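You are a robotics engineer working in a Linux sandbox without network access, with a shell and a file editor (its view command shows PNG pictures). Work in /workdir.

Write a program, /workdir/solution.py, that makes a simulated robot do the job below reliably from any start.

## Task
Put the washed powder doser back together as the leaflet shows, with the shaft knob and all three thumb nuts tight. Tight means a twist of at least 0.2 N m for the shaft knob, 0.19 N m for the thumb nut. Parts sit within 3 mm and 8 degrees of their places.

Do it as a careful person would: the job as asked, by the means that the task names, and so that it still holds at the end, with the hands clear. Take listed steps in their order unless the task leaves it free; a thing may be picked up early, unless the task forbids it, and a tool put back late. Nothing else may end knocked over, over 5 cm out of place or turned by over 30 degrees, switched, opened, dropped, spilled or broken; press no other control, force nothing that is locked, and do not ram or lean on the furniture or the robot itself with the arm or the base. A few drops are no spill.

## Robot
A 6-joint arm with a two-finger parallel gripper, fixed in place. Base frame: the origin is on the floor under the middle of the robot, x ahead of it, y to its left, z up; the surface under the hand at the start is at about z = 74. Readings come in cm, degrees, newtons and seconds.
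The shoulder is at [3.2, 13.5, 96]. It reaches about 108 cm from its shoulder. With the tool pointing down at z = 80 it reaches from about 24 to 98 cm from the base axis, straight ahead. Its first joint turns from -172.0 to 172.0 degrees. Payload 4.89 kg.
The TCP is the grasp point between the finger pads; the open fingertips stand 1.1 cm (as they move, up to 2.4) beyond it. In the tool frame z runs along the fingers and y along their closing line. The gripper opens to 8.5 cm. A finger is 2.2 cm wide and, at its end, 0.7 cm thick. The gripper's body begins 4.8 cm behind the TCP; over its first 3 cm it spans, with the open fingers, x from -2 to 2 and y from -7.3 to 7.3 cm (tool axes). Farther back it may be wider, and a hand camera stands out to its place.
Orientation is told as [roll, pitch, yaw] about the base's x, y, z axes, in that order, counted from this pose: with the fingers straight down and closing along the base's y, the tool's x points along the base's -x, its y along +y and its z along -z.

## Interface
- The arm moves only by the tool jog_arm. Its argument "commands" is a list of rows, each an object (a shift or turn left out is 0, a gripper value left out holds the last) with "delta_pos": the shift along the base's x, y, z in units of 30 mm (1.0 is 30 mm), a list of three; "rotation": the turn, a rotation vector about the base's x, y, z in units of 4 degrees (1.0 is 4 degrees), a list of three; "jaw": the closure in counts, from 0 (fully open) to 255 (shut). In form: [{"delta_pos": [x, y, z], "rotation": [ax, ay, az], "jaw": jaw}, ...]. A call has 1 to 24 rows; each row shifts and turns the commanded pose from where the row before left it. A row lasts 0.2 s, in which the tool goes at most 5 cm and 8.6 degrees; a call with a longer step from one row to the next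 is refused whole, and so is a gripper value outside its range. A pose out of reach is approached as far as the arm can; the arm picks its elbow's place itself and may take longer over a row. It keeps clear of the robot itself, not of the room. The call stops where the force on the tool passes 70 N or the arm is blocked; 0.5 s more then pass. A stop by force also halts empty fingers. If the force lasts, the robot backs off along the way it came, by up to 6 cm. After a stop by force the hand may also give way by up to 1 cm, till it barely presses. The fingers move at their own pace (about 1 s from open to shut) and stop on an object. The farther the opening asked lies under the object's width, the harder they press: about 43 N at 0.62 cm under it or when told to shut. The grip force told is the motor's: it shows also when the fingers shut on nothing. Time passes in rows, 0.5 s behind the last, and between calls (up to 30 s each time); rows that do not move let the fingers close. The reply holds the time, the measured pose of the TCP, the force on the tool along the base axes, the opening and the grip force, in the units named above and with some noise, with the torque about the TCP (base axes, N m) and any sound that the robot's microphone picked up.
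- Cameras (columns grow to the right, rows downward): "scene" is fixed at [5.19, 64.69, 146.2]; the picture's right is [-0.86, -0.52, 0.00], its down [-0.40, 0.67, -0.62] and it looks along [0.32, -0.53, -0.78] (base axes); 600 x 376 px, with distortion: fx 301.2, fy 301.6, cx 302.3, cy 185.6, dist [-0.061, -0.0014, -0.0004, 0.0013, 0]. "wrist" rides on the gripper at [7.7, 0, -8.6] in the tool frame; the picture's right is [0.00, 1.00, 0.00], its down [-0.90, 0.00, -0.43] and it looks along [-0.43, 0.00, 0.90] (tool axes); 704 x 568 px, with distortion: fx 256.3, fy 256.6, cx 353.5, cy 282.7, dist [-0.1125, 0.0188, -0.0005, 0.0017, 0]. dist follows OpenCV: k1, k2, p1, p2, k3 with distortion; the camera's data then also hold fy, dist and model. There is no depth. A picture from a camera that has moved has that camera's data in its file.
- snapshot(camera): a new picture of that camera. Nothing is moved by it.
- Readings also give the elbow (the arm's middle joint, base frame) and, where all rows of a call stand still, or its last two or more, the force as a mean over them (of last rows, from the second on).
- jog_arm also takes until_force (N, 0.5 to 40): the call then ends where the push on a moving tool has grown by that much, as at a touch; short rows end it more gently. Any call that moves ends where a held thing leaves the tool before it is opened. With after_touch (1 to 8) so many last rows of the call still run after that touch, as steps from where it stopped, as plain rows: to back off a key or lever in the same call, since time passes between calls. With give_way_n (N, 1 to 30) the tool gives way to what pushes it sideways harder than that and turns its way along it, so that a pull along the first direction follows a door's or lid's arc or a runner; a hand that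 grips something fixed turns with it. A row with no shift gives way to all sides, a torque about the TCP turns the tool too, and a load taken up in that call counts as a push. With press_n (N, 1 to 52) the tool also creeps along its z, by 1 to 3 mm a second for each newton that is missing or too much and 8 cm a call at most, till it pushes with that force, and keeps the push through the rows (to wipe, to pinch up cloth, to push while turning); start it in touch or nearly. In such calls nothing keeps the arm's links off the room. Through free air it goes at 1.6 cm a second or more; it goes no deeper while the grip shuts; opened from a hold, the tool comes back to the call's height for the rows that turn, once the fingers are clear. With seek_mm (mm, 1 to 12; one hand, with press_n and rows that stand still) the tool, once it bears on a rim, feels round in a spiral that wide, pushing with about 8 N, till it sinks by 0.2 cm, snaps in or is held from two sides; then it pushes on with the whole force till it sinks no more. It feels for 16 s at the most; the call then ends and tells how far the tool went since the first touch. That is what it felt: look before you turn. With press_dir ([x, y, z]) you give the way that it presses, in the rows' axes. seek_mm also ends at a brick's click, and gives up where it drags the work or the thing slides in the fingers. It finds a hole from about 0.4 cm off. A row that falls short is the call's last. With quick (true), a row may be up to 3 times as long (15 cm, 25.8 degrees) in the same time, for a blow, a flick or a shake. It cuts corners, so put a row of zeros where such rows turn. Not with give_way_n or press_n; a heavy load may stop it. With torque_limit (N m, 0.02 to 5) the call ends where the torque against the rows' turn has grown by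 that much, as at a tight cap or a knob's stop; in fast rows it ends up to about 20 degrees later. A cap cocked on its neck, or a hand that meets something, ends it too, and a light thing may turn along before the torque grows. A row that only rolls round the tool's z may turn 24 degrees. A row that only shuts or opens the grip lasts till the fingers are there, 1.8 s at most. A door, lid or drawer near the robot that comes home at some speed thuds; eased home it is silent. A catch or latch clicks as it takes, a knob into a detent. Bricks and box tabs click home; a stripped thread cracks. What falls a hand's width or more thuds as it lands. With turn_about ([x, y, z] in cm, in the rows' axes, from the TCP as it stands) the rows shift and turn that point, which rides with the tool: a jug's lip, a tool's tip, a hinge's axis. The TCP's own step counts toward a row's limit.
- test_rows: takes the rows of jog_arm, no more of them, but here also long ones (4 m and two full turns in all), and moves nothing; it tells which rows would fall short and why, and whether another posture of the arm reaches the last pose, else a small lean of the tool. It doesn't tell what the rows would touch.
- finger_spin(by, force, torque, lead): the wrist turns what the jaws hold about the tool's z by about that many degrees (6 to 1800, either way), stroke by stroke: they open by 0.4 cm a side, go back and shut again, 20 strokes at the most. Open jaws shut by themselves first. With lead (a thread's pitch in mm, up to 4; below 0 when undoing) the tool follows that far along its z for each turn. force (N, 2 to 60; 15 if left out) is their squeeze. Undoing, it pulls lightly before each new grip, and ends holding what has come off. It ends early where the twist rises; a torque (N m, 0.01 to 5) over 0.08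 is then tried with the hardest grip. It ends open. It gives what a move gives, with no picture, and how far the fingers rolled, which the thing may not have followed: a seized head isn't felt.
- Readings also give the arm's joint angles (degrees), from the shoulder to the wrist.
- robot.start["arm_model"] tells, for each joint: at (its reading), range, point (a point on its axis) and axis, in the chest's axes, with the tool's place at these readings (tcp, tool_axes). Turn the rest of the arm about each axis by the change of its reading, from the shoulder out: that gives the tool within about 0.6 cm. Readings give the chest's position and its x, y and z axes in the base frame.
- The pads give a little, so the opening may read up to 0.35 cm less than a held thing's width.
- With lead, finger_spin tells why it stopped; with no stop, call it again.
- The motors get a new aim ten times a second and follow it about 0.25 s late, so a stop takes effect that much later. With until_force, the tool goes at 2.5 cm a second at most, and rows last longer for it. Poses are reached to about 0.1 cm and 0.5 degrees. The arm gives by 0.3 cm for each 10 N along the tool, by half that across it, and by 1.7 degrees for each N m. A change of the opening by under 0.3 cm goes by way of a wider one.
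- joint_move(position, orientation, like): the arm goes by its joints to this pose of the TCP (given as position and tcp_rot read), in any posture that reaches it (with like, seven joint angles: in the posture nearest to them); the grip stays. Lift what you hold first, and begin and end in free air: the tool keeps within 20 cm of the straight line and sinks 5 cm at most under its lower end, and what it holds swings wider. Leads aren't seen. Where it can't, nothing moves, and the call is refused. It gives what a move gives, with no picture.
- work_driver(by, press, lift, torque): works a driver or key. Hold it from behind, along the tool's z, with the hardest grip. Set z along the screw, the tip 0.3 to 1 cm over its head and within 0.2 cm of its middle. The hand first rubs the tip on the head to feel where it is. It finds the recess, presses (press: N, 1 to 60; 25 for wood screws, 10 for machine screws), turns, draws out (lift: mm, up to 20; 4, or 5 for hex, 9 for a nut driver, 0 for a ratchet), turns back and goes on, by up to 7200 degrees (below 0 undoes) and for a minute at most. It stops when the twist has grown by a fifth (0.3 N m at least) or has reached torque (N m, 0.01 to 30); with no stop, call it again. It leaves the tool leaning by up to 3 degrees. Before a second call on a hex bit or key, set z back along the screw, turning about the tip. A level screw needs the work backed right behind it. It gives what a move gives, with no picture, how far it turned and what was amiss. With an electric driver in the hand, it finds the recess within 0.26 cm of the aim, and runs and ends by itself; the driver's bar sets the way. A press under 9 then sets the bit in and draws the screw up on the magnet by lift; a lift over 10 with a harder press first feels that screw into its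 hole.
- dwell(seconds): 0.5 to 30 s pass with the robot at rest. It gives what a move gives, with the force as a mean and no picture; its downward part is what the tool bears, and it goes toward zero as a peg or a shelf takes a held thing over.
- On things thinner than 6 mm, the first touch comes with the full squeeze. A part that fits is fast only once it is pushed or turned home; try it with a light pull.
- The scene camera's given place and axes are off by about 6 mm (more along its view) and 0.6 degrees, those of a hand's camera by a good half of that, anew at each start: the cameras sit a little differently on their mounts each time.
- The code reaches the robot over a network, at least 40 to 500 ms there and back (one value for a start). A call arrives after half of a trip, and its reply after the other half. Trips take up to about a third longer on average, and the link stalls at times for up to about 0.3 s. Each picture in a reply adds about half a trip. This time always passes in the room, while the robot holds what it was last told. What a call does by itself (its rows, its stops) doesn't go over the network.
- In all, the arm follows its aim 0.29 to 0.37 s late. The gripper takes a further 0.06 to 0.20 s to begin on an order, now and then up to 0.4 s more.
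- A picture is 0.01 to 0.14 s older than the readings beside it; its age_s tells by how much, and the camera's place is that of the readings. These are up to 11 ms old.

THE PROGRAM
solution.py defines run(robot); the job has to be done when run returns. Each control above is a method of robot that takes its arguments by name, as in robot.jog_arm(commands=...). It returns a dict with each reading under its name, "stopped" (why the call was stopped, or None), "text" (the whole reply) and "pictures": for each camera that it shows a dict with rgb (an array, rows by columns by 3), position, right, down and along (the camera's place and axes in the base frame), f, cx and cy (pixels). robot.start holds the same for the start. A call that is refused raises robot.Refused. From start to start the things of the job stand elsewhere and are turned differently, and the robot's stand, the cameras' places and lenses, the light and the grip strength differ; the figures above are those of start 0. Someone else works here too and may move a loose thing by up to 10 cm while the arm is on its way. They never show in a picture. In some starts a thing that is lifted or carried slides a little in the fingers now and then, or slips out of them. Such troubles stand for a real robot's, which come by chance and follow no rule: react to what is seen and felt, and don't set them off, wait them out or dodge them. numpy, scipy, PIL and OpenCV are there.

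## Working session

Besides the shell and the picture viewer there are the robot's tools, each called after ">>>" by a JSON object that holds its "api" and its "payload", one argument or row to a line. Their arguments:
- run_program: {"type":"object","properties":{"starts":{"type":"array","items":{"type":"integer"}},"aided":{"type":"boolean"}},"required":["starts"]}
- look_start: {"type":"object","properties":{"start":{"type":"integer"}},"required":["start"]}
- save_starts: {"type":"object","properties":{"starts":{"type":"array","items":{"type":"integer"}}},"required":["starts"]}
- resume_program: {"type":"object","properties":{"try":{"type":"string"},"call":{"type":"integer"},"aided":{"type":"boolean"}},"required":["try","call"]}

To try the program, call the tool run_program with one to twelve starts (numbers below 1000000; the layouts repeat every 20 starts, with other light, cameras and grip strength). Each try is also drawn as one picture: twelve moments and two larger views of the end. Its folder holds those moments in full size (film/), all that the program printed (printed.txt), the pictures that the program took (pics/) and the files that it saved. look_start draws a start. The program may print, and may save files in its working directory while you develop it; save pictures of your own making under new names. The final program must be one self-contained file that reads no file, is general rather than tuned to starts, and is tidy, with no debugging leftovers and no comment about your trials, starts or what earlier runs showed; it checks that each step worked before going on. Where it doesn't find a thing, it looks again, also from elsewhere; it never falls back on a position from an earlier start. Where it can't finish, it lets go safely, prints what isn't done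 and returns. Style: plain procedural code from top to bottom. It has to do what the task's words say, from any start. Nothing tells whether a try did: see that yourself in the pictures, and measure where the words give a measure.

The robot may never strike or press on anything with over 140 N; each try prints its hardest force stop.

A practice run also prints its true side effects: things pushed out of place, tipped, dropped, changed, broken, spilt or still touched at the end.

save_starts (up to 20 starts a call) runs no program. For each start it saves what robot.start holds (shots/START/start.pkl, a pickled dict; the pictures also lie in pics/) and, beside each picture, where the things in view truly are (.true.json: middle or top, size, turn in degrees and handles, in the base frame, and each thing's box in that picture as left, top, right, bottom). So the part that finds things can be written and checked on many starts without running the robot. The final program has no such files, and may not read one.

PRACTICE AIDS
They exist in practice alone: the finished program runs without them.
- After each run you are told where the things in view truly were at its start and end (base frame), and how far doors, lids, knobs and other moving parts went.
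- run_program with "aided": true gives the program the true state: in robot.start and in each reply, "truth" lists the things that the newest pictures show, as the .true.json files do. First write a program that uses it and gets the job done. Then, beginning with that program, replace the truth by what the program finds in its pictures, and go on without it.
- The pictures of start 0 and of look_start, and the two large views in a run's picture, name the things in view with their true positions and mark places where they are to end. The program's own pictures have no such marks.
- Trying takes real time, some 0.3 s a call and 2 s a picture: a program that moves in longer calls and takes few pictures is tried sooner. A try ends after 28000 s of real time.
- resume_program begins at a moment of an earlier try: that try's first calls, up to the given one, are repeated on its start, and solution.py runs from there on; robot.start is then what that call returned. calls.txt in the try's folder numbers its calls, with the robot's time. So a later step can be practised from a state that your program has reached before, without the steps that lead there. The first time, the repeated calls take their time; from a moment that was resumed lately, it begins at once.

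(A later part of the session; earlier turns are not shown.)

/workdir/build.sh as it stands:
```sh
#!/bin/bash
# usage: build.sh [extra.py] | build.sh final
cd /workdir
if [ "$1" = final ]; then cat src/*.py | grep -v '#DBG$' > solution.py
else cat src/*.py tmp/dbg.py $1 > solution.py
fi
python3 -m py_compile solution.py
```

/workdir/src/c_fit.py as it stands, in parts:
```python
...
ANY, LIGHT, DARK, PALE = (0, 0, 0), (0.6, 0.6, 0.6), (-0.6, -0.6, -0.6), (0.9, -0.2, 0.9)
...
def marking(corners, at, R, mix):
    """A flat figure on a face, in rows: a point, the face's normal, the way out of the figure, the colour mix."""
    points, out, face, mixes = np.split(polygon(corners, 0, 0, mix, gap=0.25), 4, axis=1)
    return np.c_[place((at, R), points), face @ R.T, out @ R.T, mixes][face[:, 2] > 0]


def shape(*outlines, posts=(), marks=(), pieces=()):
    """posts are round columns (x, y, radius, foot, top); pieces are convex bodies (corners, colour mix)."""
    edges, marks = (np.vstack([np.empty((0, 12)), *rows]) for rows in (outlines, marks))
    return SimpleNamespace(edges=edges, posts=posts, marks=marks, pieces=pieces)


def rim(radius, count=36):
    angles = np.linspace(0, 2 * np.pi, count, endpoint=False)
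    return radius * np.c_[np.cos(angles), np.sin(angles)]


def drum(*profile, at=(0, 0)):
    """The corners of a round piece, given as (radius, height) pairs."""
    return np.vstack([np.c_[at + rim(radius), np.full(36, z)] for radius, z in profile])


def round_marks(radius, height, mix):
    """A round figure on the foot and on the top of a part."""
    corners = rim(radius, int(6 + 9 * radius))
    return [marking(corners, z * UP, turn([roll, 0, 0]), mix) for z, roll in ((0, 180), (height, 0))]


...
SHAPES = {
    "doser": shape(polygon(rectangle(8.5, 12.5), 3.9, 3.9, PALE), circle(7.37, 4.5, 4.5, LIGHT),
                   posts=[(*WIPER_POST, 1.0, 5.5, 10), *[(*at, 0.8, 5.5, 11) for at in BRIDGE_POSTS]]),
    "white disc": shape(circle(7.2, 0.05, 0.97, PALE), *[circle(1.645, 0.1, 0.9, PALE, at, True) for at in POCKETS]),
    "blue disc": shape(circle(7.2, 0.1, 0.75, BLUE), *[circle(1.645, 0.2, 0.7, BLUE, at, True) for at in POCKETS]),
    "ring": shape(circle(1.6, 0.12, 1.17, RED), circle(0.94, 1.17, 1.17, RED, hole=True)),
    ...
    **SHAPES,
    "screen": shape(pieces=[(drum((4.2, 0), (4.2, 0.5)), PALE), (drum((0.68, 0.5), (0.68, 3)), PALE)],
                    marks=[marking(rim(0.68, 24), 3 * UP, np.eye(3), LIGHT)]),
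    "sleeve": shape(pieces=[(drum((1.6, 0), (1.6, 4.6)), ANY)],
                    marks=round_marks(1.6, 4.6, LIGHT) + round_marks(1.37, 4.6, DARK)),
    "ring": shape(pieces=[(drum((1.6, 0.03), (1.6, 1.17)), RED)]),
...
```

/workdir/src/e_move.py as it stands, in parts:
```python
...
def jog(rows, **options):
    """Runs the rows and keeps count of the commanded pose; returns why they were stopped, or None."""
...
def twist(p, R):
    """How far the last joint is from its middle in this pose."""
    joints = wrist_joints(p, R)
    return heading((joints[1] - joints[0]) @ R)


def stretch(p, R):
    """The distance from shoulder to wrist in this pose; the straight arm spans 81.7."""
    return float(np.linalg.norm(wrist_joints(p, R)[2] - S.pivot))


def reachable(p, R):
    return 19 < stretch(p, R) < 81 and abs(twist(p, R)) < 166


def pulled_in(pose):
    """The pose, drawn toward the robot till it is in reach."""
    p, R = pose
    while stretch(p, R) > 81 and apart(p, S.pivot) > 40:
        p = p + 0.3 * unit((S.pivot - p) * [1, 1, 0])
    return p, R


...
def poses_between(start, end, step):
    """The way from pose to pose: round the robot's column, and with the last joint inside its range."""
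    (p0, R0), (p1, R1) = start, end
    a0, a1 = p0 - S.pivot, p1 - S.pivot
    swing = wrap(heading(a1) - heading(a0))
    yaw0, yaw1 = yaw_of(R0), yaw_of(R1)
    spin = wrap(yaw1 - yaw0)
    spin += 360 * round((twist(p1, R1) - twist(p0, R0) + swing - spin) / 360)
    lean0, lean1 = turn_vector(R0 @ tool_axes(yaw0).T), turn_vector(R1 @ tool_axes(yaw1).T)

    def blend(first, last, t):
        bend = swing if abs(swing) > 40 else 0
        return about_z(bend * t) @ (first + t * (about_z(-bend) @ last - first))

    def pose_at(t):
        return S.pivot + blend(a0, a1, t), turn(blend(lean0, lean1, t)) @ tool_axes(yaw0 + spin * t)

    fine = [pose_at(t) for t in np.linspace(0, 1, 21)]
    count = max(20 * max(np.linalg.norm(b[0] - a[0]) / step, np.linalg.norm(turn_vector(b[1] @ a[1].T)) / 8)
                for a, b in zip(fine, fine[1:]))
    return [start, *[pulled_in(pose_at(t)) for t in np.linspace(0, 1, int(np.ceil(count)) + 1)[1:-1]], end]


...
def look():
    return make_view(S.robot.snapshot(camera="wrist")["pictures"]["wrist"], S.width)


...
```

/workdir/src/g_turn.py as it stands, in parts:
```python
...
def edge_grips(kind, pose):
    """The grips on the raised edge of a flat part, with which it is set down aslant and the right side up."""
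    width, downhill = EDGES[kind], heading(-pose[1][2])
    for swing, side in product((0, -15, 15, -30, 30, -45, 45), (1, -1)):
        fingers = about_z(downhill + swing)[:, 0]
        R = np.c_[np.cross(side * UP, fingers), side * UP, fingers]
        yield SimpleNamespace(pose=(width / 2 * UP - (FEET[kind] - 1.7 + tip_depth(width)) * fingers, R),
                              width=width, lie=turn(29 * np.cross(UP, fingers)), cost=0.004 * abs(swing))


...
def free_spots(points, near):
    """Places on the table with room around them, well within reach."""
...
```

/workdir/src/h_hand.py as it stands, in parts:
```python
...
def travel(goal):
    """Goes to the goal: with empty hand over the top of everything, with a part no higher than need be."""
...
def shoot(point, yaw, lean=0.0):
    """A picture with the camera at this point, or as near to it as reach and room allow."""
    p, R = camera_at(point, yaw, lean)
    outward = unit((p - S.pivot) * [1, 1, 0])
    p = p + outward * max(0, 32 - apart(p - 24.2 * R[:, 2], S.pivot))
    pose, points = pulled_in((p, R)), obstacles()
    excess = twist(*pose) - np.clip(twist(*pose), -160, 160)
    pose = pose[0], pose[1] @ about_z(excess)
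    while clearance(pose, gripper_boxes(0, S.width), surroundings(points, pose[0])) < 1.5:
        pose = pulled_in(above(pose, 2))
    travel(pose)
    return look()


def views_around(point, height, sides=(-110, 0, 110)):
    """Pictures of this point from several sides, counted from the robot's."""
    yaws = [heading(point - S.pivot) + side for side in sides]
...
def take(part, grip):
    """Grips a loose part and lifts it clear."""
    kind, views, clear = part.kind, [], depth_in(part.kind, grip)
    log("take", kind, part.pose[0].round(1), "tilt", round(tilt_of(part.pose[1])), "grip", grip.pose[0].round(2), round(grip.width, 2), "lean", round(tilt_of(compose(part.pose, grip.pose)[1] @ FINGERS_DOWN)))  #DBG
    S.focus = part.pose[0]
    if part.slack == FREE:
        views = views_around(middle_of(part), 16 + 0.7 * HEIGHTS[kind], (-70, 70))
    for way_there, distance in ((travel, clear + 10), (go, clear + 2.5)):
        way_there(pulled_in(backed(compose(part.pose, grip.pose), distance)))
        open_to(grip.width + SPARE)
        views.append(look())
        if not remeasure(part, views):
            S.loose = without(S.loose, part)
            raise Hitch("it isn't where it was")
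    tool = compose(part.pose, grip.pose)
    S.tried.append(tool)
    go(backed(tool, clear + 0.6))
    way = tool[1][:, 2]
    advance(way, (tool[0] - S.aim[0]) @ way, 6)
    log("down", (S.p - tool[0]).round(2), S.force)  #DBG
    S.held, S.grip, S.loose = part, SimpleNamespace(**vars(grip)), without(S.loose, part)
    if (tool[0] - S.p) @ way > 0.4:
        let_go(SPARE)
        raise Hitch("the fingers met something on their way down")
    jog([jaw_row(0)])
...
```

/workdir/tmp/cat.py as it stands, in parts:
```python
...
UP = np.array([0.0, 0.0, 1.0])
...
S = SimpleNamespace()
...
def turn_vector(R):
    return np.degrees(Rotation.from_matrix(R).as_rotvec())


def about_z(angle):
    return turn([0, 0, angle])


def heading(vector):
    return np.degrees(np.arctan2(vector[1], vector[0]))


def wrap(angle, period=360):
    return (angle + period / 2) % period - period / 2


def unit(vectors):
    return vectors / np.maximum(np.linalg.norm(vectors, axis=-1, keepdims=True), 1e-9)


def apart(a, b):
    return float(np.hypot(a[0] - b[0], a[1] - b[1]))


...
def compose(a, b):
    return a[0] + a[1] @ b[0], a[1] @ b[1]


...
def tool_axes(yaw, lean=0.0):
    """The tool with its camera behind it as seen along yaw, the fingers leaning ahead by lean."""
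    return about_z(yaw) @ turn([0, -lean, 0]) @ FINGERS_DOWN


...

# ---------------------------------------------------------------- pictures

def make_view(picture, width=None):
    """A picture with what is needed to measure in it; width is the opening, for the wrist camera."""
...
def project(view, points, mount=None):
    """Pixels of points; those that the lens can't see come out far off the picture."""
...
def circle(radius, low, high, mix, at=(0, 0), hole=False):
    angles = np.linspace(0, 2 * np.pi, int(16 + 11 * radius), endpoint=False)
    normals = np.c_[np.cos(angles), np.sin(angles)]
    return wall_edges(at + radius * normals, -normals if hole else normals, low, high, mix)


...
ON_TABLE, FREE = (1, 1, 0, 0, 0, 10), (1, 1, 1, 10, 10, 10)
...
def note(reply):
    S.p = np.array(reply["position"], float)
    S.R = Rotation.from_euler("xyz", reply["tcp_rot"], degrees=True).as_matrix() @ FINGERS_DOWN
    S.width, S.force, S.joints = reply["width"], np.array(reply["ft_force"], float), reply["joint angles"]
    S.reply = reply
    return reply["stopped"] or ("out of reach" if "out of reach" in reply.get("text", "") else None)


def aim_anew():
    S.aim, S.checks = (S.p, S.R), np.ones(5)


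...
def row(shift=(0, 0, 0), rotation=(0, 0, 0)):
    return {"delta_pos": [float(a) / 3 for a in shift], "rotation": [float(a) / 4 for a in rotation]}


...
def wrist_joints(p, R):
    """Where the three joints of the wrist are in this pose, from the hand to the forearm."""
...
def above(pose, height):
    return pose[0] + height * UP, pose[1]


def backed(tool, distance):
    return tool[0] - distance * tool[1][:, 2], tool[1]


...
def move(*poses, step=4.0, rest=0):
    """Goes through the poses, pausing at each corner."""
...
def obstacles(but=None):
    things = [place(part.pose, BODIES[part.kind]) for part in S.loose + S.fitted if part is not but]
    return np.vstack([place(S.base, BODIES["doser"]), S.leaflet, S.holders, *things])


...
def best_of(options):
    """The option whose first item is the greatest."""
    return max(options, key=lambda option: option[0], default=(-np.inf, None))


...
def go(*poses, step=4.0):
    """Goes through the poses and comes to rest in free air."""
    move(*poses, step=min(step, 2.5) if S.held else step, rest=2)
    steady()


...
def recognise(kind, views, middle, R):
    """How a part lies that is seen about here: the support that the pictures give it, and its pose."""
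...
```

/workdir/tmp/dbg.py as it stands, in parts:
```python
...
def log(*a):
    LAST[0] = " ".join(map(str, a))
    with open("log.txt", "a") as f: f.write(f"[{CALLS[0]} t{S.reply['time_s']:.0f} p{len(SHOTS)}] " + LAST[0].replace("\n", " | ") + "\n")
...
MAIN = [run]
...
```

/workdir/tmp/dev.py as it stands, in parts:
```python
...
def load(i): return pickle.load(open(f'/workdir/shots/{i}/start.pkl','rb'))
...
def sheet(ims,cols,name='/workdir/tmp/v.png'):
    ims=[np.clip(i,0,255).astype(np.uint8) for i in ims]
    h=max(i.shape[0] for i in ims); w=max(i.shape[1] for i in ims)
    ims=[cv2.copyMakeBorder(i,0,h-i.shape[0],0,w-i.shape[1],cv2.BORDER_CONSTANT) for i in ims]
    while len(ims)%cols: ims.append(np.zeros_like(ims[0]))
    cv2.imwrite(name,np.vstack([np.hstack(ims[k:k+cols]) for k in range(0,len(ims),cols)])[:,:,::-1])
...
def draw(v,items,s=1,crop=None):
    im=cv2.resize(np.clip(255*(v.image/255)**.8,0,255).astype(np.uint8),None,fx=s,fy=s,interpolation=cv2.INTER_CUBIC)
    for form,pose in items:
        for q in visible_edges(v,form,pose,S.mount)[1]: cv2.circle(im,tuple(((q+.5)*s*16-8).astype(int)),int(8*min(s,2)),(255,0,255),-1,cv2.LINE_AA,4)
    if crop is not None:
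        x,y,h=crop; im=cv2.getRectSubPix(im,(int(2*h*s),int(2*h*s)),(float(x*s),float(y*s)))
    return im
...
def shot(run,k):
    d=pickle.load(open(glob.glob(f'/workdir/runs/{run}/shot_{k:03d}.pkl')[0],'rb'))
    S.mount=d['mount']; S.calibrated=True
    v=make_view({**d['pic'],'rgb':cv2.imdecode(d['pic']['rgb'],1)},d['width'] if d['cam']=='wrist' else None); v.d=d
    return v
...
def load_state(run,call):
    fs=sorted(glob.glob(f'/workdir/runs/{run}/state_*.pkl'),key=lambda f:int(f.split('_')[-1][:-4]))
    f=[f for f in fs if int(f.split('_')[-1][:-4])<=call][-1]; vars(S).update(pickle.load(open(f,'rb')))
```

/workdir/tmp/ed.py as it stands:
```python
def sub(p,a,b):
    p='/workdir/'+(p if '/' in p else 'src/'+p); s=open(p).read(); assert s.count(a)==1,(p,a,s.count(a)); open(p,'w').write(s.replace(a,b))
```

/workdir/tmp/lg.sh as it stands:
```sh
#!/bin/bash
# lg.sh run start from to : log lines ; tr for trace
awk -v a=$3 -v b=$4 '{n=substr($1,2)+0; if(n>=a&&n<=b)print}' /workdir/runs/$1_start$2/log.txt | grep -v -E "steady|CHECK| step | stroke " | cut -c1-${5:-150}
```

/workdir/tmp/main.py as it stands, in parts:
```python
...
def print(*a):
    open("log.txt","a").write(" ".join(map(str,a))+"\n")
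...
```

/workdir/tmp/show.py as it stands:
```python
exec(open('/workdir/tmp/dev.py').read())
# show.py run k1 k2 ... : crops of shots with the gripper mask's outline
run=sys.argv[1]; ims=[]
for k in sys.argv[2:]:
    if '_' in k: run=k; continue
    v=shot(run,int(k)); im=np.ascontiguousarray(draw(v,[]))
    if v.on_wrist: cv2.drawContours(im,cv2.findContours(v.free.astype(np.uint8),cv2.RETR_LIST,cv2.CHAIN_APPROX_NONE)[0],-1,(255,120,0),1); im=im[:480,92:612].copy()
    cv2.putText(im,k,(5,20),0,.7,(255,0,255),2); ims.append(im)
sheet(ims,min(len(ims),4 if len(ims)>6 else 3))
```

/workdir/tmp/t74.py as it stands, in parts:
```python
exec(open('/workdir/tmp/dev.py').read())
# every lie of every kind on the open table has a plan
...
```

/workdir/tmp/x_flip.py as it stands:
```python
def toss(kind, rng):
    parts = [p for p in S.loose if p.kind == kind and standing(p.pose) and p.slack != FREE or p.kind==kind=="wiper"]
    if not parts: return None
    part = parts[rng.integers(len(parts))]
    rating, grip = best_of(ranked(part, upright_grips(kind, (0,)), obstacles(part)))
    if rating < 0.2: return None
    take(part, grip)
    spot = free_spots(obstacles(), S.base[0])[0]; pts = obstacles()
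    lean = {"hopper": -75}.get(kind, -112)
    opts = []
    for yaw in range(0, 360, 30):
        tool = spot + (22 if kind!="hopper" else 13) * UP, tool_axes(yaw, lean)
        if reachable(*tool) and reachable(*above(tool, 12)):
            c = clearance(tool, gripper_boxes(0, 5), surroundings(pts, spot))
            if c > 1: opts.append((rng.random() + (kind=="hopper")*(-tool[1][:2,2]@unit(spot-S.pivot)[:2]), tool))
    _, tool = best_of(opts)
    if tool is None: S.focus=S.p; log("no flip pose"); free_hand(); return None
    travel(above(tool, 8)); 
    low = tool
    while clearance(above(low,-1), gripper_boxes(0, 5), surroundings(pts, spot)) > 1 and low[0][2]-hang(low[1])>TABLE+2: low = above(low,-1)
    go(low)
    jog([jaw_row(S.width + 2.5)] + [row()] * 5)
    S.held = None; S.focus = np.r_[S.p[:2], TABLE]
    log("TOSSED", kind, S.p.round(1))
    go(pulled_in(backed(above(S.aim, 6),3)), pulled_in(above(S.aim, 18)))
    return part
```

```bash
cd /workdir; cat tmp/tr.sh; grep -E "^(53|54|55|56|57|58) " runs/022_start11/trace.txt | cut -c1-900; tmp/lg.sh 022 11 44 66; python3 - <<'E'
import pickle
d=pickle.load(open('/workdir/shots/11/start.pkl','rb'))
import numpy as np
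m=d['arm_model']; print({k:(np.round(v,2).tolist() if k!='names' else v) for k,v in m.items() if not isinstance(v,str)}); print(d['chest position'])
E
```

```text
#!/bin/bash
awk -v a=$3 -v b=$4 '{if($1>=a&&$1<=b)print}' /workdir/runs/$1_start$2/trace.txt | sed -e 's/joint angles.*chest axes[^|]*//' -e 's/time_s/t/; s/position/p/; s/tcp_rot/r/; s/ft_force/f/; s/wrist_torque/tq/; s/finger_force/ff/; s/mean force[^|]*|//' | cut -c1-260
53 jog_arm 16 {} time_s: 140.6 | position: [2.71, -53.71, 97.3] | tcp_rot: [0.1, -0.2, 23.5] | ft_force: [1.1, 0.4, 0.1] | mean force: [-0.08, -0.27, 0.11] | wrist_torque: [-0.01, 0.02, -0.02] | width: 4.67 | finger_force: 0.1 | joint angles: [-108.0, 8.9, 0.0, 105.9, 114.6, 89.9, -131.4] | elbow: [4.59, -6.66, 138.17] | joints allow a turn about the tool's z of: [300.0, -40.0] | chest position: [0.0, 0.01, 95.99] | chest axes: [[1.0, 0.0, 0.0], [0.0, 1.0, 0.0], [0.0, 0.0, 1.0]]
54 snapshot 0 {'camera': 'wrist'} taken
55 jog_arm 24 {} time_s: 150.1 | position: [3.87, -43.87, 92.09] | tcp_rot: [0.1, 0.1, -166.8] | ft_force: [-0.6, -0.8, 0.1] | wrist_torque: [0.02, 0.03, -0.02] | width: 4.67 | finger_force: 0.0 | joint angles: [-110.6, -0.7, 0.0, 125.2, 124.5, 89.8, 56.2] | elbow: [6.94, 0.12, 138.43] | joints allow a turn about the tool's z of: [110.0, -230.0] | chest position: [0.0, 0.01, 95.99] | chest axes: [[1.0, 0.0, 0.0], [0.0, 1.0, 0.0], [0.0, 0.0, 1.0]]
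56 jog_arm 7 {} time_s: 151.4 | position: [4.05, -43.5, 91.9] | tcp_rot: [0.0, 0.2, -174.1] | ft_force: [0.1, -0.3, 0.8] | wrist_torque: [0.01, -0.01, -0.04] | width: 4.67 | finger_force: 0.1 | joint angles: [-110.6, -1.1, 0.0, 125.9, 124.8, 89.8, 63.5] | elbow: [6.93, 0.62, 138.49] | out of reach, approached as far as the arm can: row 2 (row 2: the arm would meet the robot's body; short by 0.4 cm and 8.0 degrees) | joints allow a turn about the tool's z of: [110.0, -230.0] | chest position: [0.0, 0.01, 95.99] | chest axes: [[1.0, 0.0, 0.0], [0.0, 1.0, 0.0], [0.0, 0.0, 1.0]]
57 jog_arm 4 {} time_s: 153.3 | position: [4.05, -43.5, 91.9] | tcp_rot: [0.0, 0.2, -174.1] | ft_force: [0.2, 0.5, 0.1] | mean force: [-0.08, 0.11, -0.08] | wrist_torque: [0.0, 0.0, 0.0] | width: 4.67 | finger_force: 0.1 | joint angles: [-110.6, -1.1, 0.0, 125.9, 124.8, 89.8, 63.5] | elbow: [6.93, 0.62, 138.49] | joints allow a turn about the tool's z of: [110.0, -230.0] | chest position: [0.0, 0.01, 95.99] | chest axes: [[1.0, 0.0, 0.0], [0.0, 1.0, 0.0], [0.0, 0.0, 1.0]]
58 jog_arm 6 {} time_s: 155.5 | position: [15.3, -52.61, 97.31] | tcp_rot: [-0.2, -0.1, 163.1] | ft_force: [0.6, -0.3, 0.1] | mean force: [0.65, -0.29, 0.59] | wrist_torque: [-0.01, -0.03, 0.0] | width: 4.67 | finger_force: 0.1 | joint angles: [-94.5, 8.5, 0.0, 106.4, 114.7, 90.1, 102.4] | elbow: [6.09, -6.32, 137.92] | joints allow a turn about the tool's z of: [70.0, -270.0] | chest position: [0.0, 0.01, 95.99] | chest axes: [[1.0, 0.0, 0.0], [0.0, 1.0, 0.0], [0.0, 0.0, 1.0]]
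[45 t119 p17] TOSSED lid [  9.  -50.9  92.2]
[46 t122 p17] HITCH in toss lid the move ended early (out of reach)
[54 t141 p20] recognise lid [  1.5 -40.1  75.6] -> [  1.5 -40.2  75.6] tilt 1 0.99
[56 t151 p20] HITCH lid the move ended early (out of reach) [  4.  -43.5  91.9] 4.67
[63 t165 p23] recognise lid [  1.5 -40.1  75.6] -> [  1.5 -40.2  75.6] tilt 1 0.99
[65 t176 p23] HITCH lid the move ended early (out of reach) [  4.  -43.4  92. ] 4.67Traceback (most recent call last):
  File "<stdin>", line 4, in <module>
    return _wrapfunc(a, 'round', decimals=decimals, out=out)
    return _wrapit(obj, method, *args, **kwds)
    result = getattr(arr, method)(*args, **kwds)
numpy._core._exceptions._UFuncOutputCastingError: Cannot cast ufunc 'multiply' output from dtype('float64') to dtype('bool') with casting rule 'same_kind'
```

```bash
cd /workdir; python3 tmp/show.py 022_start11 18 19 20; cp tmp/v.png tmp/v1.png; grep -h -o "out of reach[^|]*" runs/0*/trace.txt | sed -e 's/row [0-9]*//g; s/[0-9.]* cm.*//' | sort | uniq -c; for f in runs/0*/trace.txt; do grep -H "meet the robot" $f | sed -e 's/| ft_force.*joint angles/| j/; s/| elbow.*//' | cut -c1-220; done | awk -F: '!s[$1]++' ; python3 - <<'E'
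import pickle
d=pickle.load(open('/workdir/shots/11/start.pkl','rb'))
print(d['arm_model']); print(d['text'][:1500])
E
```

```text
     44 out of reach, approached as far as the arm can:  (: joint 3 at its end (1 is at the shoulder); short by 
      1 out of reach, approached as far as the arm can:  (: joint 6 at its end (1 is at the shoulder); short by 
     42 out of reach, approached as far as the arm can:  (: the arm would meet the robot's body; short by 
runs/016_start8/trace.txt:417 jog_arm 24 {} time_s: 1083.2 | position: [45.0, -3.95, 88.56] | tcp_rot: [-0.2, -34.7, -14.8] | j: [-32.2, -4.2, 0.0, 159.0, 188.3, 80.3, -14.4] 
runs/022_start11/trace.txt:46 jog_arm 9 {} time_s: 121.6 | position: [9.42, -51.77, 105.9] | tcp_rot: [179.8, 68.0, 119.9] | j: [-89.0, 62.4, 0.0, 42.0, -10.4, 116.8, 11.7] 
runs/022_start14/trace.txt:78 jog_arm 24 {} time_s: 183.3 | position: [15.6, -58.91, 98.42] | tcp_rot: [36.1, 20.7, -115.8] | j: [-109.1, 17.5, 0.0, 98.3, 99.9, 51.8, 8.0] 
runs/022_start2/trace.txt:71 jog_arm 24 {} time_s: 187.4 | position: [31.42, -57.94, 103.22] | tcp_rot: [-135.1, 77.6, -134.1] | j: [-59.7, 65.9, 0.0, 30.4, -10.9, 148.9, 23.6] 
{'at': [-67.44, -2.01, 0.0, 96.17, 94.16, 90.0, -67.44], 'range': [[-170.0, 170.0], [-95.0, 112.0], [0.0, 0.0], [2.0, 164.0], [-66.0, 273.0], [-170.0, 170.0], [-175.0, 175.0]], 'point': [[6.0, 0.0, 0.0], [18.74, 5.29, 0.0], [18.74, 5.29, 0.0], [6.07, 1.65, 42.47], [21.07, -34.46, 39.63], [32.8, -29.59, 39.63], [36.64, -38.82, 29.63]], 'axis': [[0.0, 0.0, 1.0], [0.9235, 0.3837, 0.0], [0.0, 0.0, 0.0], [0.9235, 0.3837, 0.0], [-0.9235, -0.3837, 0.0], [-0.3837, 0.9235, 0.0], [0.0, 0.0, -1.0]], 'slides': [False, False, False, False, False, False, False], 'tcp': [36.64, -38.82, 15.43], 'tool_axes': [[-1.0, 0.0, 0.0], [0.0, 1.0, 0.0],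 [0.0, 0.0, -1.0]]}
time_s: 0.0
position: [36.65, -38.83, 111.43]
tcp_rot: [0.0, 0.0, 0.0]
ft_force: [0.2, -0.2, -0.4]
wrist_torque: [0.04, 0.0, -0.01]
width: 8.51
finger_force: 0.0
joint angles: [-67.4, -2.0, 0.0, 96.2, 94.2, 90.0, -67.4]
elbow: [6.04, 1.65, 138.62]
chest position: [0.0, 0.01, 95.99]
chest axes: [[1.0, 0.0, 0.0], [0.0, 1.0, 0.0], [0.0, 0.0, 1.0]]
```

View /workdir/runs/022_start11/film.png

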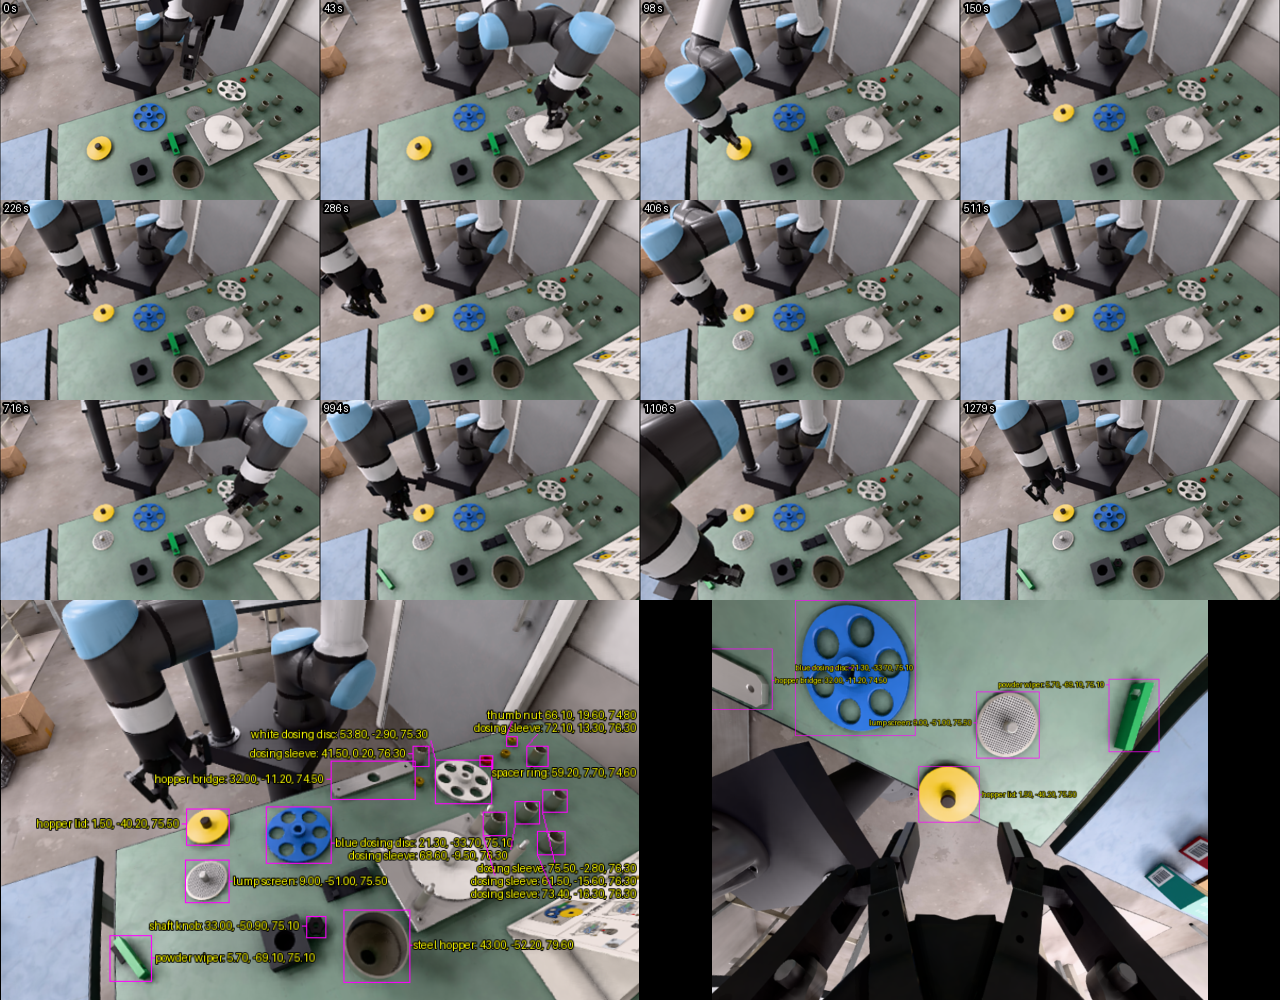

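```bash
cd /workdir; cat > tmp/x.py <<'E'
import re
def main(robot):
    S.robot=robot; S.held=None
    S.pivot = np.add(robot.start["arm_model"]["point"][0], robot.start["chest position"])
    note(robot.start); aim_anew()
    for bearing in range(-140,141,10):
        way=about_z(bearing)[:,0]
        move((np.r_[(S.pivot+60*about_z(np.clip(bearing,-80,80))[:,0])[:2],125],tool_axes(np.clip(bearing,-80,80))))
        for z in (78,90,104):
            start=np.r_[(S.pivot+66*way)[:2],z]; R=tool_axes(bearing)
            mid=np.r_[start[:2],120]
            rows=[row(mid-S.p,turn_vector(R@S.R.T)),row(start-mid)]+[row(-2*way)]*22
            try: t=robot.test_rows(commands=rows)["text"]
            except robot.Refused as e: t="REF "+str(e)
            m=re.search(r"row (\d+)",t); k=int(m.group(1)) if m else None
            r=66-2*(k-2) if k else None
            log(bearing,z,r,r and wrist_joints(np.r_[(S.pivot+r*way)[:2],z],R)[2].round(1),t[:200])
MAIN[0]=main
E
./build.sh tmp/x.py
```

```text
(no output)
```

>>> {"api": "run_program", "payload": {
  "starts": [11],
  "aided": true
}}

```text
start 11: the program ran to its end; ended at 74 s after 116 calls; force stops 0; side effects: none; picture: runs/023_start11/film.png
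truly, at the start (base frame, cm): white dosing disc middle [53.8, -2.9, 75.3], turned -132.0 degrees; blue dosing disc middle [21.3, -33.7, 75.1], turned -126.0 degrees; dosing sleeve middle [68.6, -9.5, 76.3], turned 170.0 degrees; dosing sleeve middle [41.5, 0.2, 76.3], turned -136.0 degrees; dosing sleeve middle [72.1, 13.3, 76.3], turned -93.0 degrees; dosing sleeve middle [75.5, -2.8, 76.3], turned 121.0 degrees; dosing sleeve middle [61.5, -15.6, 76.3], turned 156.0 degrees; dosing sleeve middle [73.4, -16.3, 76.3], turned 91.0 degrees; spacer ring middle [59.2, 7.7, 74.6], turned 108.0 degrees; powder wiper middle [35.6, -42.2, 75.6], turned 128.0 degrees; hopper bridge middle [32.0, -11.2, 74.5], turned 47.0 degrees; steel hopper middle [43.0, -52.2, 79.6], turned -19.0 degrees; lump screen middle [40.1, -24.1, 75.5], turned 84.0 degrees; hopper lid middle [9.8, -54.4, 75.5], turned -108.0 degrees; shaft knob middle [85.9, -3.7, 75.1], turned 28.0 degrees; thumb nut middle [66.1, 19.6, 74.8], turned -151.0 degrees
truly, at the end (base frame, cm): white dosing disc middle [53.8, -2.9, 75.3], turned -132.0 degrees; blue dosing disc middle [21.3, -33.7, 75.1], turned -126.0 degrees; dosing sleeve middle [68.6, -9.5, 76.3], turned 170.0 degrees; dosing sleeve middle [41.5, 0.2, 76.3], turned -136.0 degrees; dosing sleeve middle [72.1, 13.3, 76.3], turned -93.0 degrees; dosing sleeve middle [75.5, -2.8, 76.3], turned 121.0 degrees; dosing sleeve middle [61.5, -15.6, 76.3], turned 156.0 degrees; dosing sleeve middle [73.4, -16.3, 76.3], turned 91.0 degrees; spacer ring middle [59.2, 7.7, 74.6], turned 108.0 degrees; powder wiper middle [35.6, -42.2, 75.6], turned 128.0 degrees; hopper bridge middle [32.0, -11.2, 74.5], turned 47.0 degrees; steel hopper middle [43.0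, -52.2, 79.6], turned -19.0 degrees; lump screen middle [40.1, -24.1, 75.5], turned 84.0 degrees; hopper lid middle [9.8, -54.4, 75.5], turned -108.0 degrees; shaft knob middle [85.9, -3.7, 75.1], turned 28.0 degrees; thumb nut middle [66.1, 19.6, 74.8], turned -151.0 degrees
```

```bash
cd /workdir; head -3 runs/023_start11/log.txt | cut -c1-400; sed -e 's/^\[[^]]*\]//' runs/023_start11/log.txt | sed -e 's/\] .*row [0-9]*: /] /' | cut -c1-75 | paste - - - | sed -e "s/the arm would meet the robot's body/BODY/g; s/; short[^\t]*//g"
```

```text
[2 t3 p0] -140 78 68 [-43.7 -27.2 102.2] would fall short: row 1, 2, 3, 4, 5, 6, 7, 8, 9, 10, 11, 12, 13, 14, 15, 16, 17, 18, 19, 20, 21, 22, 23, 24 (row 1: the arm would meet the robot's body; short by 43.2 cm and 41.0 degrees; no clear pos
[3 t3 p0] -140 90 68 [-43.7 -27.2 114.2] would fall short: row 1, 2, 3, 4, 5, 6, 7, 8, 9, 10, 11, 12, 13, 14, 15, 16, 17, 18, 19, 20, 21, 22, 23, 24 (row 1: the arm would meet the robot's body; short by 43.2 cm and 41.0 degrees; no clear pos
[4 t3 p0] -140 104 68 [-43.7 -27.2 128.2] would fall short: row 1, 2, 3, 4, 5, 6, 7, 8, 9, 10, 11, 12, 13, 14, 15, 16, 17, 18, 19, 20, 21, 22, 23, 24 (row 1: the arm would meet the robot's body; short by 43.2 cm and 41.0 degrees; no clear pos
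 -140 78 68 [-43.7 -27.2 102.2] BODY	 -140 90 68 [-43.7 -27.2 114.2] BODY	 -140 104 68 [-43.7 -27.2 128.2] BODY
 -130 78 68 [-38.2 -35.4 102.2] BODY	 -130 90 68 [-38.2 -35.4 114.2] BODY	 -130 104 68 [-38.2 -35.4 128.2] BODY
 -120 78 68 [-31.4 -42.6 102.2] BODY	 -120 90 68 [-31.4 -42.6 114.2] BODY	 -120 104 68 [-31.4 -42.6 128.2] BODY
 -110 78 68 [-23.4 -48.4 102.2] BODY	 -110 90 68 [-23.4 -48.4 114.2] BODY	 -110 104 68 [-23.4 -48.4 128.2] BODY
 -100 78 68 [-14.6 -52.8 102.2] BODY	 -100 90 68 [-14.6 -52.8 114.2] BODY	 -100 104 68 [-14.6 -52.8 128.2] BODY
 -90 78 40 [ -3.2 -26.1 102.2] BODY	 -90 90 40 [ -3.2 -26.1 114.2] BODY	 -90 104 42 [ -3.4 -28.3 128.2] BODY
 -80 78 26 [  1.6 -11.5 102.2] BODY	 -80 90 None None every row is in reach	 -80 104 None None every row is in reach
 -70 78 26 [  3.7 -12.1 102.2] BODY	 -70 90 None None every row is in reach	 -70 104 None None every row is in reach
 -60 78 26 [  5.8 -12.3 102.2] BODY	 -60 90 None None every row is in reach	 -60 104 None None every row is in reach
 -50 78 26 [  8.  -12.2 102.2] BODY	 -50 90 None None every row is in reach	 -50 104 None None every row is in reach
 -40 78 26 [ 10.1 -11.6 102.2] BODY	 -40 90 None None every row is in reach	 -40 104 None None every row is in reach
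 -30 78 26 [ 12.  -10.8 102.2] BODY	 -30 90 None None every row is in reach	 -30 104 None None every row is in reach
 -20 78 26 [ 13.8  -9.5 102.2] BODY	 -20 90 None None every row is in reach	 -20 104 None None every row is in reach
 -10 78 26 [ 15.3  -8.  102.2] BODY	 -10 90 None None every row is in reach	 -10 104 None None every row is in reach
 0 78 26 [ 16.6  -6.3 102.2] BODY	 0 90 None None every row is in reach	 0 104 None None every row is in reach
 10 78 26 [ 17.5  -4.4 102.2] BODY	 10 90 None None every row is in reach	 10 104 None None every row is in reach
 20 78 26 [ 18.1  -2.3 102.2] BODY	 20 90 None None every row is in reach	 20 104 None None every row is in reach
 30 78 26 [ 18.3  -0.2 102.2] BODY	 30 90 None None every row is in reach	 30 104 None None every row is in reach
 40 78 26 [ 18.2   2.  102.2] BODY	 40 90 None None every row is in reach	 40 104 None None every row is in reach
 50 78 26 [ 17.7   4.1 102.2] BODY	 50 90 None None every row is in reach	 50 104 None None every row is in reach
 60 78 26 [ 16.8   6.  102.2] BODY	 60 90 28 [ 18.5   7.7 114.2] BODY	 60 104 36 [ 24.4  14.6 128.2] BODY
 70 78 26 [ 15.6   7.8 102.2] BODY	 70 90 32 [ 19.4  13.6 114.2] BODY	 70 104 38 [ 22.6  19.5 128.2] BODY
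 80 78 26 [ 14.1   9.4 102.2] BODY	 80 90 32 [ 16.8  15.7 114.2] BODY	 80 104 38 [ 19.   22.1 128.2] BODY
 90 78 26 [ 12.3  10.6 102.2] BODY	 90 90 32 [ 13.9  17.4 114.2] BODY	 90 104 38 [ 15.   24.  128.2] BODY
 100 78 26 [ 10.4  11.5 102.2] BODY	 100 90 32 [ 10.8  18.5 114.2] BODY	 100 104 40 [ 10.5  27.4 128.2] BODY
 110 78 26 [  8.3  12.1 102.2] BODY	 110 90 34 [  7.1  21.3 114.2] BODY	 110 104 42 [  5.2  29.8 128.2] BODY
 120 78 26 [  6.2  12.3 102.2] BODY	 120 90 36 [  2.6  23.2 114.2] BODY	 120 104 44 [ -0.9  31.2 128.2] BODY
 130 78 26 [  4.   12.2 102.2] BODY	 130 90 40 [ -3.7  26.  114.2] BODY	 130 104 48 [ -8.6  33.  128.2] BODY
 140 78 26 [  1.9  11.7 102.2] BODY	 140 90 44 [-11.1  27.  114.2] BODY	 140 104 50 [-15.7  31.5 128.2] BODY
```

```bash
cd /workdir; cat > tmp/t75.py <<'E'
exec(open('/workdir/tmp/dev.py').read())
ims=[]
for i in (0,3,7,8,11,12,14,16,18):
    d=load(i); v=make_view(d['pictures']['scene'])
    im=np.ascontiguousarray(v.image.copy())
    for z in range(80,170,4):
        for xy,c in (((-14,-14),(255,0,255)),((0,0),(0,255,255))):
            q=project(v,np.array([[*xy,z]],float))[0]; cv2.circle(im,(int(q[0]),int(q[1])),2,c,-1)
    cv2.putText(im,f"{i} {np.round(v.origin)}",(5,20),0,.6,(255,0,255),2); ims.append(cv2.resize(im,None,fx=.8,fy=.8,interpolation=cv2.INTER_AREA))
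sheet(ims,3)
E
python3 tmp/t75.py; python3 - <<'E'
import glob,re
for f in sorted(glob.glob('/workdir/runs/0[12]*/trace.txt')):
    j=[float(x) for x in re.findall(r'joint angles: \[(-?[\d.]+)',open(f).read())]
    if j and min(j)<-100: print(f,min(j),max(j))
E
```

```text
/workdir/runs/012_start1/trace.txt -100.6 -2.1
/workdir/runs/012_start15/trace.txt -102.3 8.6
/workdir/runs/012_start9/trace.txt -101.7 -0.7
/workdir/runs/013_start19/trace.txt -106.5 -0.6
/workdir/runs/015_start1/trace.txt -101.2 8.0
/workdir/runs/015_start10/trace.txt -103.5 8.9
/workdir/runs/015_start5/trace.txt -105.8 7.4
/workdir/runs/016_start18/trace.txt -109.0 -30.2
/workdir/runs/016_start8/trace.txt -104.4 5.0
/workdir/runs/017_start18/trace.txt -109.0 -24.1
/workdir/runs/017_start9/trace.txt -108.7 -0.4
/workdir/runs/018_start29/trace.txt -101.0 -0.7
/workdir/runs/018_start31/trace.txt -103.1 5.9
/workdir/runs/018_start35/trace.txt -102.5 2.1
/workdir/runs/018_start39/trace.txt -106.5 -0.7
/workdir/runs/020_start21/trace.txt -100.9 0.5
/workdir/runs/021_start10/trace.txt -102.2 14.6
/workdir/runs/021_start19/trace.txt -105.0 5.7
/workdir/runs/022_start11/trace.txt -110.7 5.6
/workdir/runs/022_start14/trace.txt -109.1 -10.5
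/workdir/runs/022_start2/trace.txt -105.5 8.4
```

View /workdir/tmp/v.png

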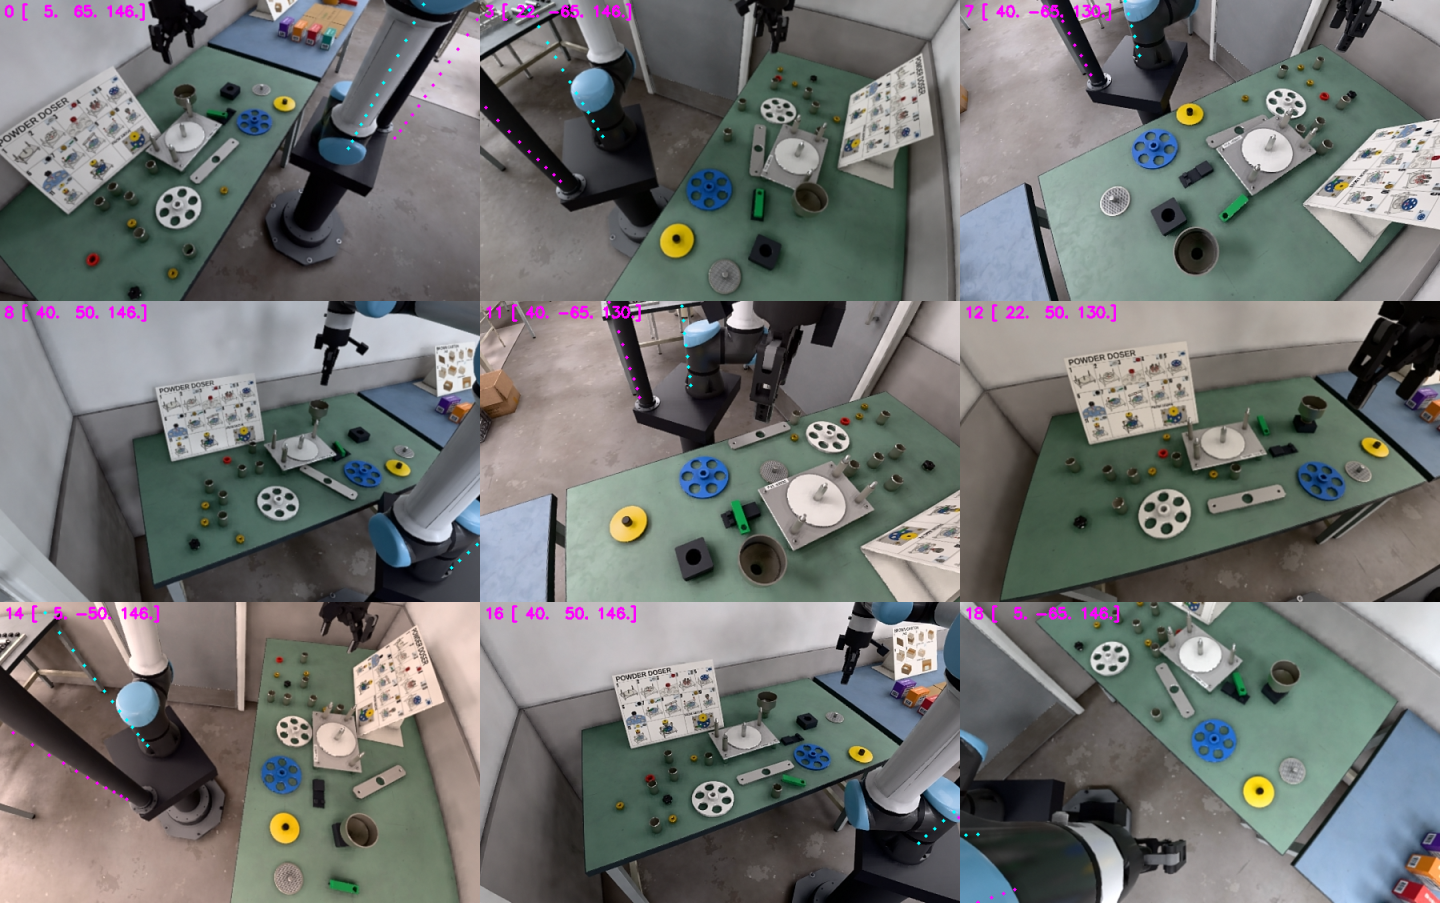

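```bash
cd /workdir; python3 - <<'E'
exec(open('/workdir/tmp/ed.py').read())
sub('e_move.py','''def reachable(p, R):
    return 19 < stretch(p, R) < 81 and abs(twist(p, R)) < 166


def pulled_in(pose):
    """The pose, drawn toward the robot till it is in reach."""
    p, R = pose
    while stretch(p, R) > 81 and apart(p, S.pivot) > 40:
        p = p + 0.3 * unit((S.pivot - p) * [1, 1, 0])
    return p, R
''','''def swing(p, R):
    """The first joint's angle in this pose; beyond -108 the forearm meets the pole on the robot's stand."""
    return heading(wrist_joints(p, R)[2] - S.pivot)


def reachable(p, R):
    return 19 < stretch(p, R) < 81 and abs(twist(p, R)) < 166 and swing(p, R) > -104


def pulled_in(pose):
    """The pose, drawn toward the robot and away from its pole till it is in reach."""
    p, R = pose
    while -150 < swing(p, R) < -106:
        p = S.pivot + about_z(0.5) @ (p - S.pivot)
    while stretch(p, R) > 81 and apart(p, S.pivot) > 40:
        p = p + 0.3 * unit((S.pivot - p) * [1, 1, 0])
    return p, R
''')
sub('e_move.py','''    swing = wrap(heading(a1) - heading(a0))''','''    arc = wrap(heading(a1) - heading(a0))''')
sub('e_move.py','''twist(p0, R0) + swing - spin)''','''twist(p0, R0) + arc - spin)''')
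sub('e_move.py','''bend = swing if abs(swing) > 40 else 0''','''bend = arc if abs(arc) > 40 else 0''')
sub('g_turn.py','''    for swing, side in product((0, -15, 15, -30, 30, -45, 45), (1, -1)):
        fingers = about_z(downhill + swing)[:, 0]''','''    for skew, side in product((0, -15, 15, -30, 30, -45, 45), (1, -1)):
        fingers = about_z(downhill + skew)[:, 0]''')
sub('g_turn.py','abs(swing))','abs(skew))')
sub('h_hand.py','''    travel(pose)
    return look()''','''    try:
        travel(pose)
    except Hitch as hitch:
        print(f"A picture is taken short of its place: {hitch}")
        jog([row()] * 3)
    return look()''')
sub('h_hand.py','''    S.focus = part.pose[0]
    if part.slack == FREE:''','''    S.focus = part.pose[0]
    S.tried.append(compose(part.pose, grip.pose))
    if part.slack == FREE:''')
sub('h_hand.py','''    S.tried.append(tool)
''','')
E
cat > tmp/t76.py <<'E'
exec(open('/workdir/tmp/dev.py').read())
ims=[]
for run,ks,pt in (('022_start2',(21,22,23),(45.2,-44.2,76)),('022_start14',(24,25,26),(30.7,-39.2,76.4)),('022_start2',(14,15,16),None)):
    for k in ks:
        v=shot(run,k); c=project(v,np.array([pt or (31,-45.7,75)]))[0]; ims.append(draw(v,[],2,(c[0],c[1],90)))
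sheet(ims,3)
E
python3 tmp/t76.py
```

```text
(no output)
```

View /workdir/tmp/v.png

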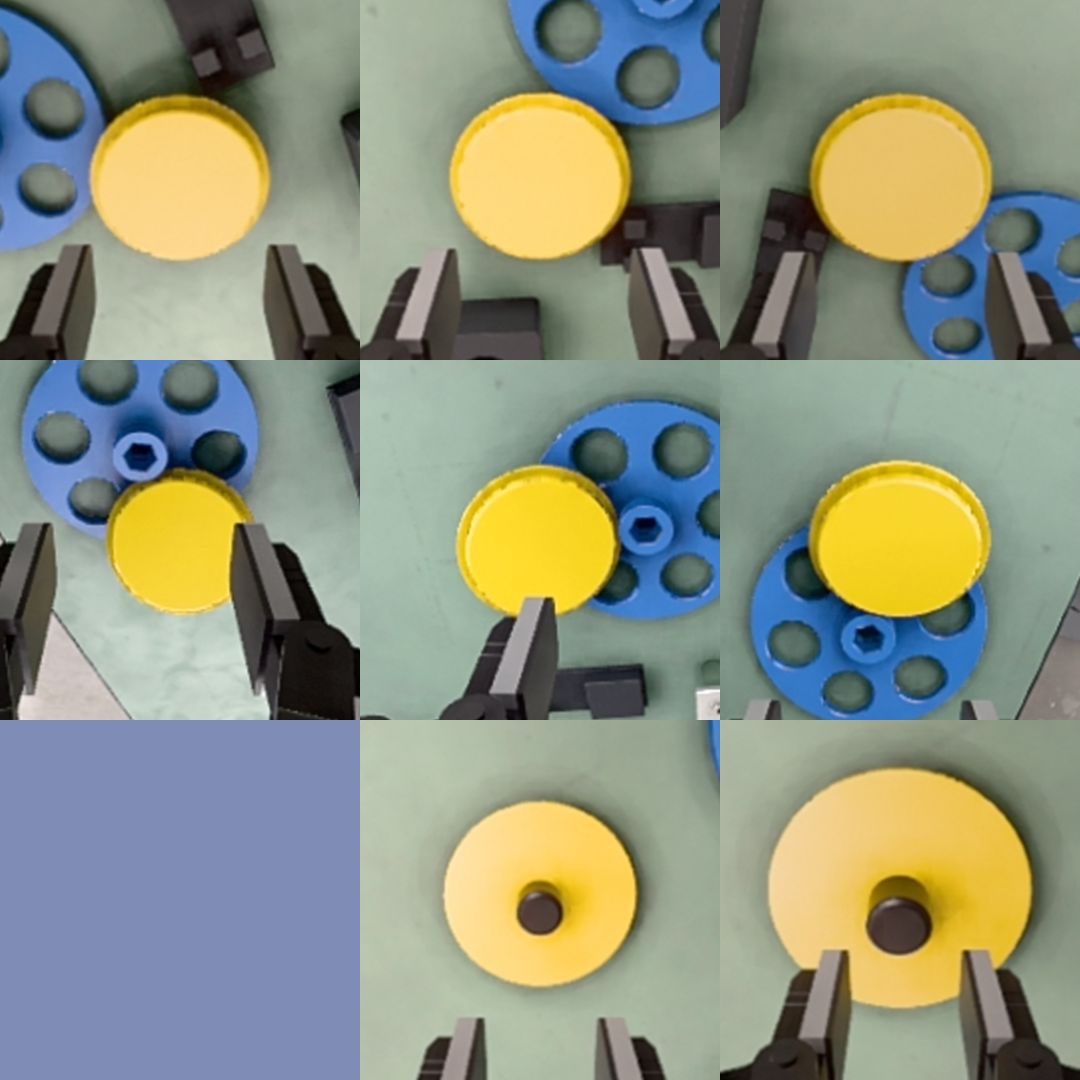

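```bash
cd /workdir; python3 - <<'E'
exec(open('/workdir/tmp/ed.py').read())
sub('c_fit.py','''    "screen": shape(pieces=[(drum((4.2, 0), (4.2, 0.5)), PALE), (drum((0.68, 0.5), (0.68, 3)), PALE)],
                    marks=[marking(rim(0.68, 24), 3 * UP, np.eye(3), LIGHT)]),
''','''    "screen": shape(pieces=[(drum((4.2, 0), (4.2, 0.5)), PALE), (drum((0.68, 0.5), (0.68, 3)), PALE)],
                    marks=[marking(rim(0.68, 24), 3 * UP, np.eye(3), LIGHT)]),
    "lid": shape(SHAPES["lid"].edges, marks=[round_marks(4.2, 0, LIGHT)[0][::5], round_marks(1.05, 3.1, DARK)[1]]),
''')
E
cat > tmp/t77.py <<'E'
exec(open('/workdir/tmp/dev.py').read())
for run,k,call,pt in (('022_start2',23,59,(45.2,-44.2,76)),('022_start14',26,66,(30.7,-39.2,76.4)),('018_start31',119,532,(9.7,-54.4,75.6)),('021_start10',421,1421,(46.6,-38.8,75.6))):
    load_state(run,call); S.held=None; S.loose=[p for p in S.loose if p.kind!='lid']
    recognise('lid',[shot(run,j) for j in (k-2,k-1,k)],np.array(pt),np.eye(3))
E
python3 tmp/t77.py
python3 - <<'E'
exec(open('/workdir/tmp/ed.py').read())
sub('tmp/x_flip.py','''    spot = free_spots(obstacles(), S.base[0])[0]; pts = obstacles()
    lean = {"hopper": -75}.get(kind, -112)
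    opts = []
    for yaw in range(0, 360, 30):
''','''    pts = obstacles()
    lean = {"hopper": -75}.get(kind, -104)
    opts = []
    for spot, off in product(free_spots(pts, S.base[0]), (165, 180, 195)):
        yaw = heading(spot - S.pivot) + off
''')
sub('tmp/x_flip.py','''opts.append((rng.random() + (kind=="hopper")*(-tool[1][:2,2]@unit(spot-S.pivot)[:2]), tool))
    _, tool = best_of(opts)''','''opts.append((0.2*rng.random() + min(14,cKDTree(pts[:,:2]).query(spot[:2])[0]), tool))
    _, tool = best_of(opts); spot = tool and tool[0]''')
sub('tmp/x_flip.py','''    go(pulled_in(backed(above(S.aim, 6),3)), pulled_in(above(S.aim, 18)))''','''    go(pulled_in(above(S.aim, 14)))''')
E
(cat tmp/x_drop.py tmp/x_flip.py; echo 'KINDS=["screen","lid","nut"]') > tmp/x.py; ./build.sh tmp/x.py
```

```text
recognise lid [ 45.2 -44.2  76. ] -> [ 45.2 -44.2  75.6] tilt 180 0.95
recognise lid [ 30.7 -39.2  76.4] -> [ 30.7 -39.3  76.4] tilt 162 0.81
recognise lid [  9.7 -54.4  75.6] -> [  9.7 -54.4  75.5] tilt 0 0.82
recognise lid [ 46.6 -38.8  75.6] -> [ 46.6 -38.8  75.6] tilt 0 0.86
```

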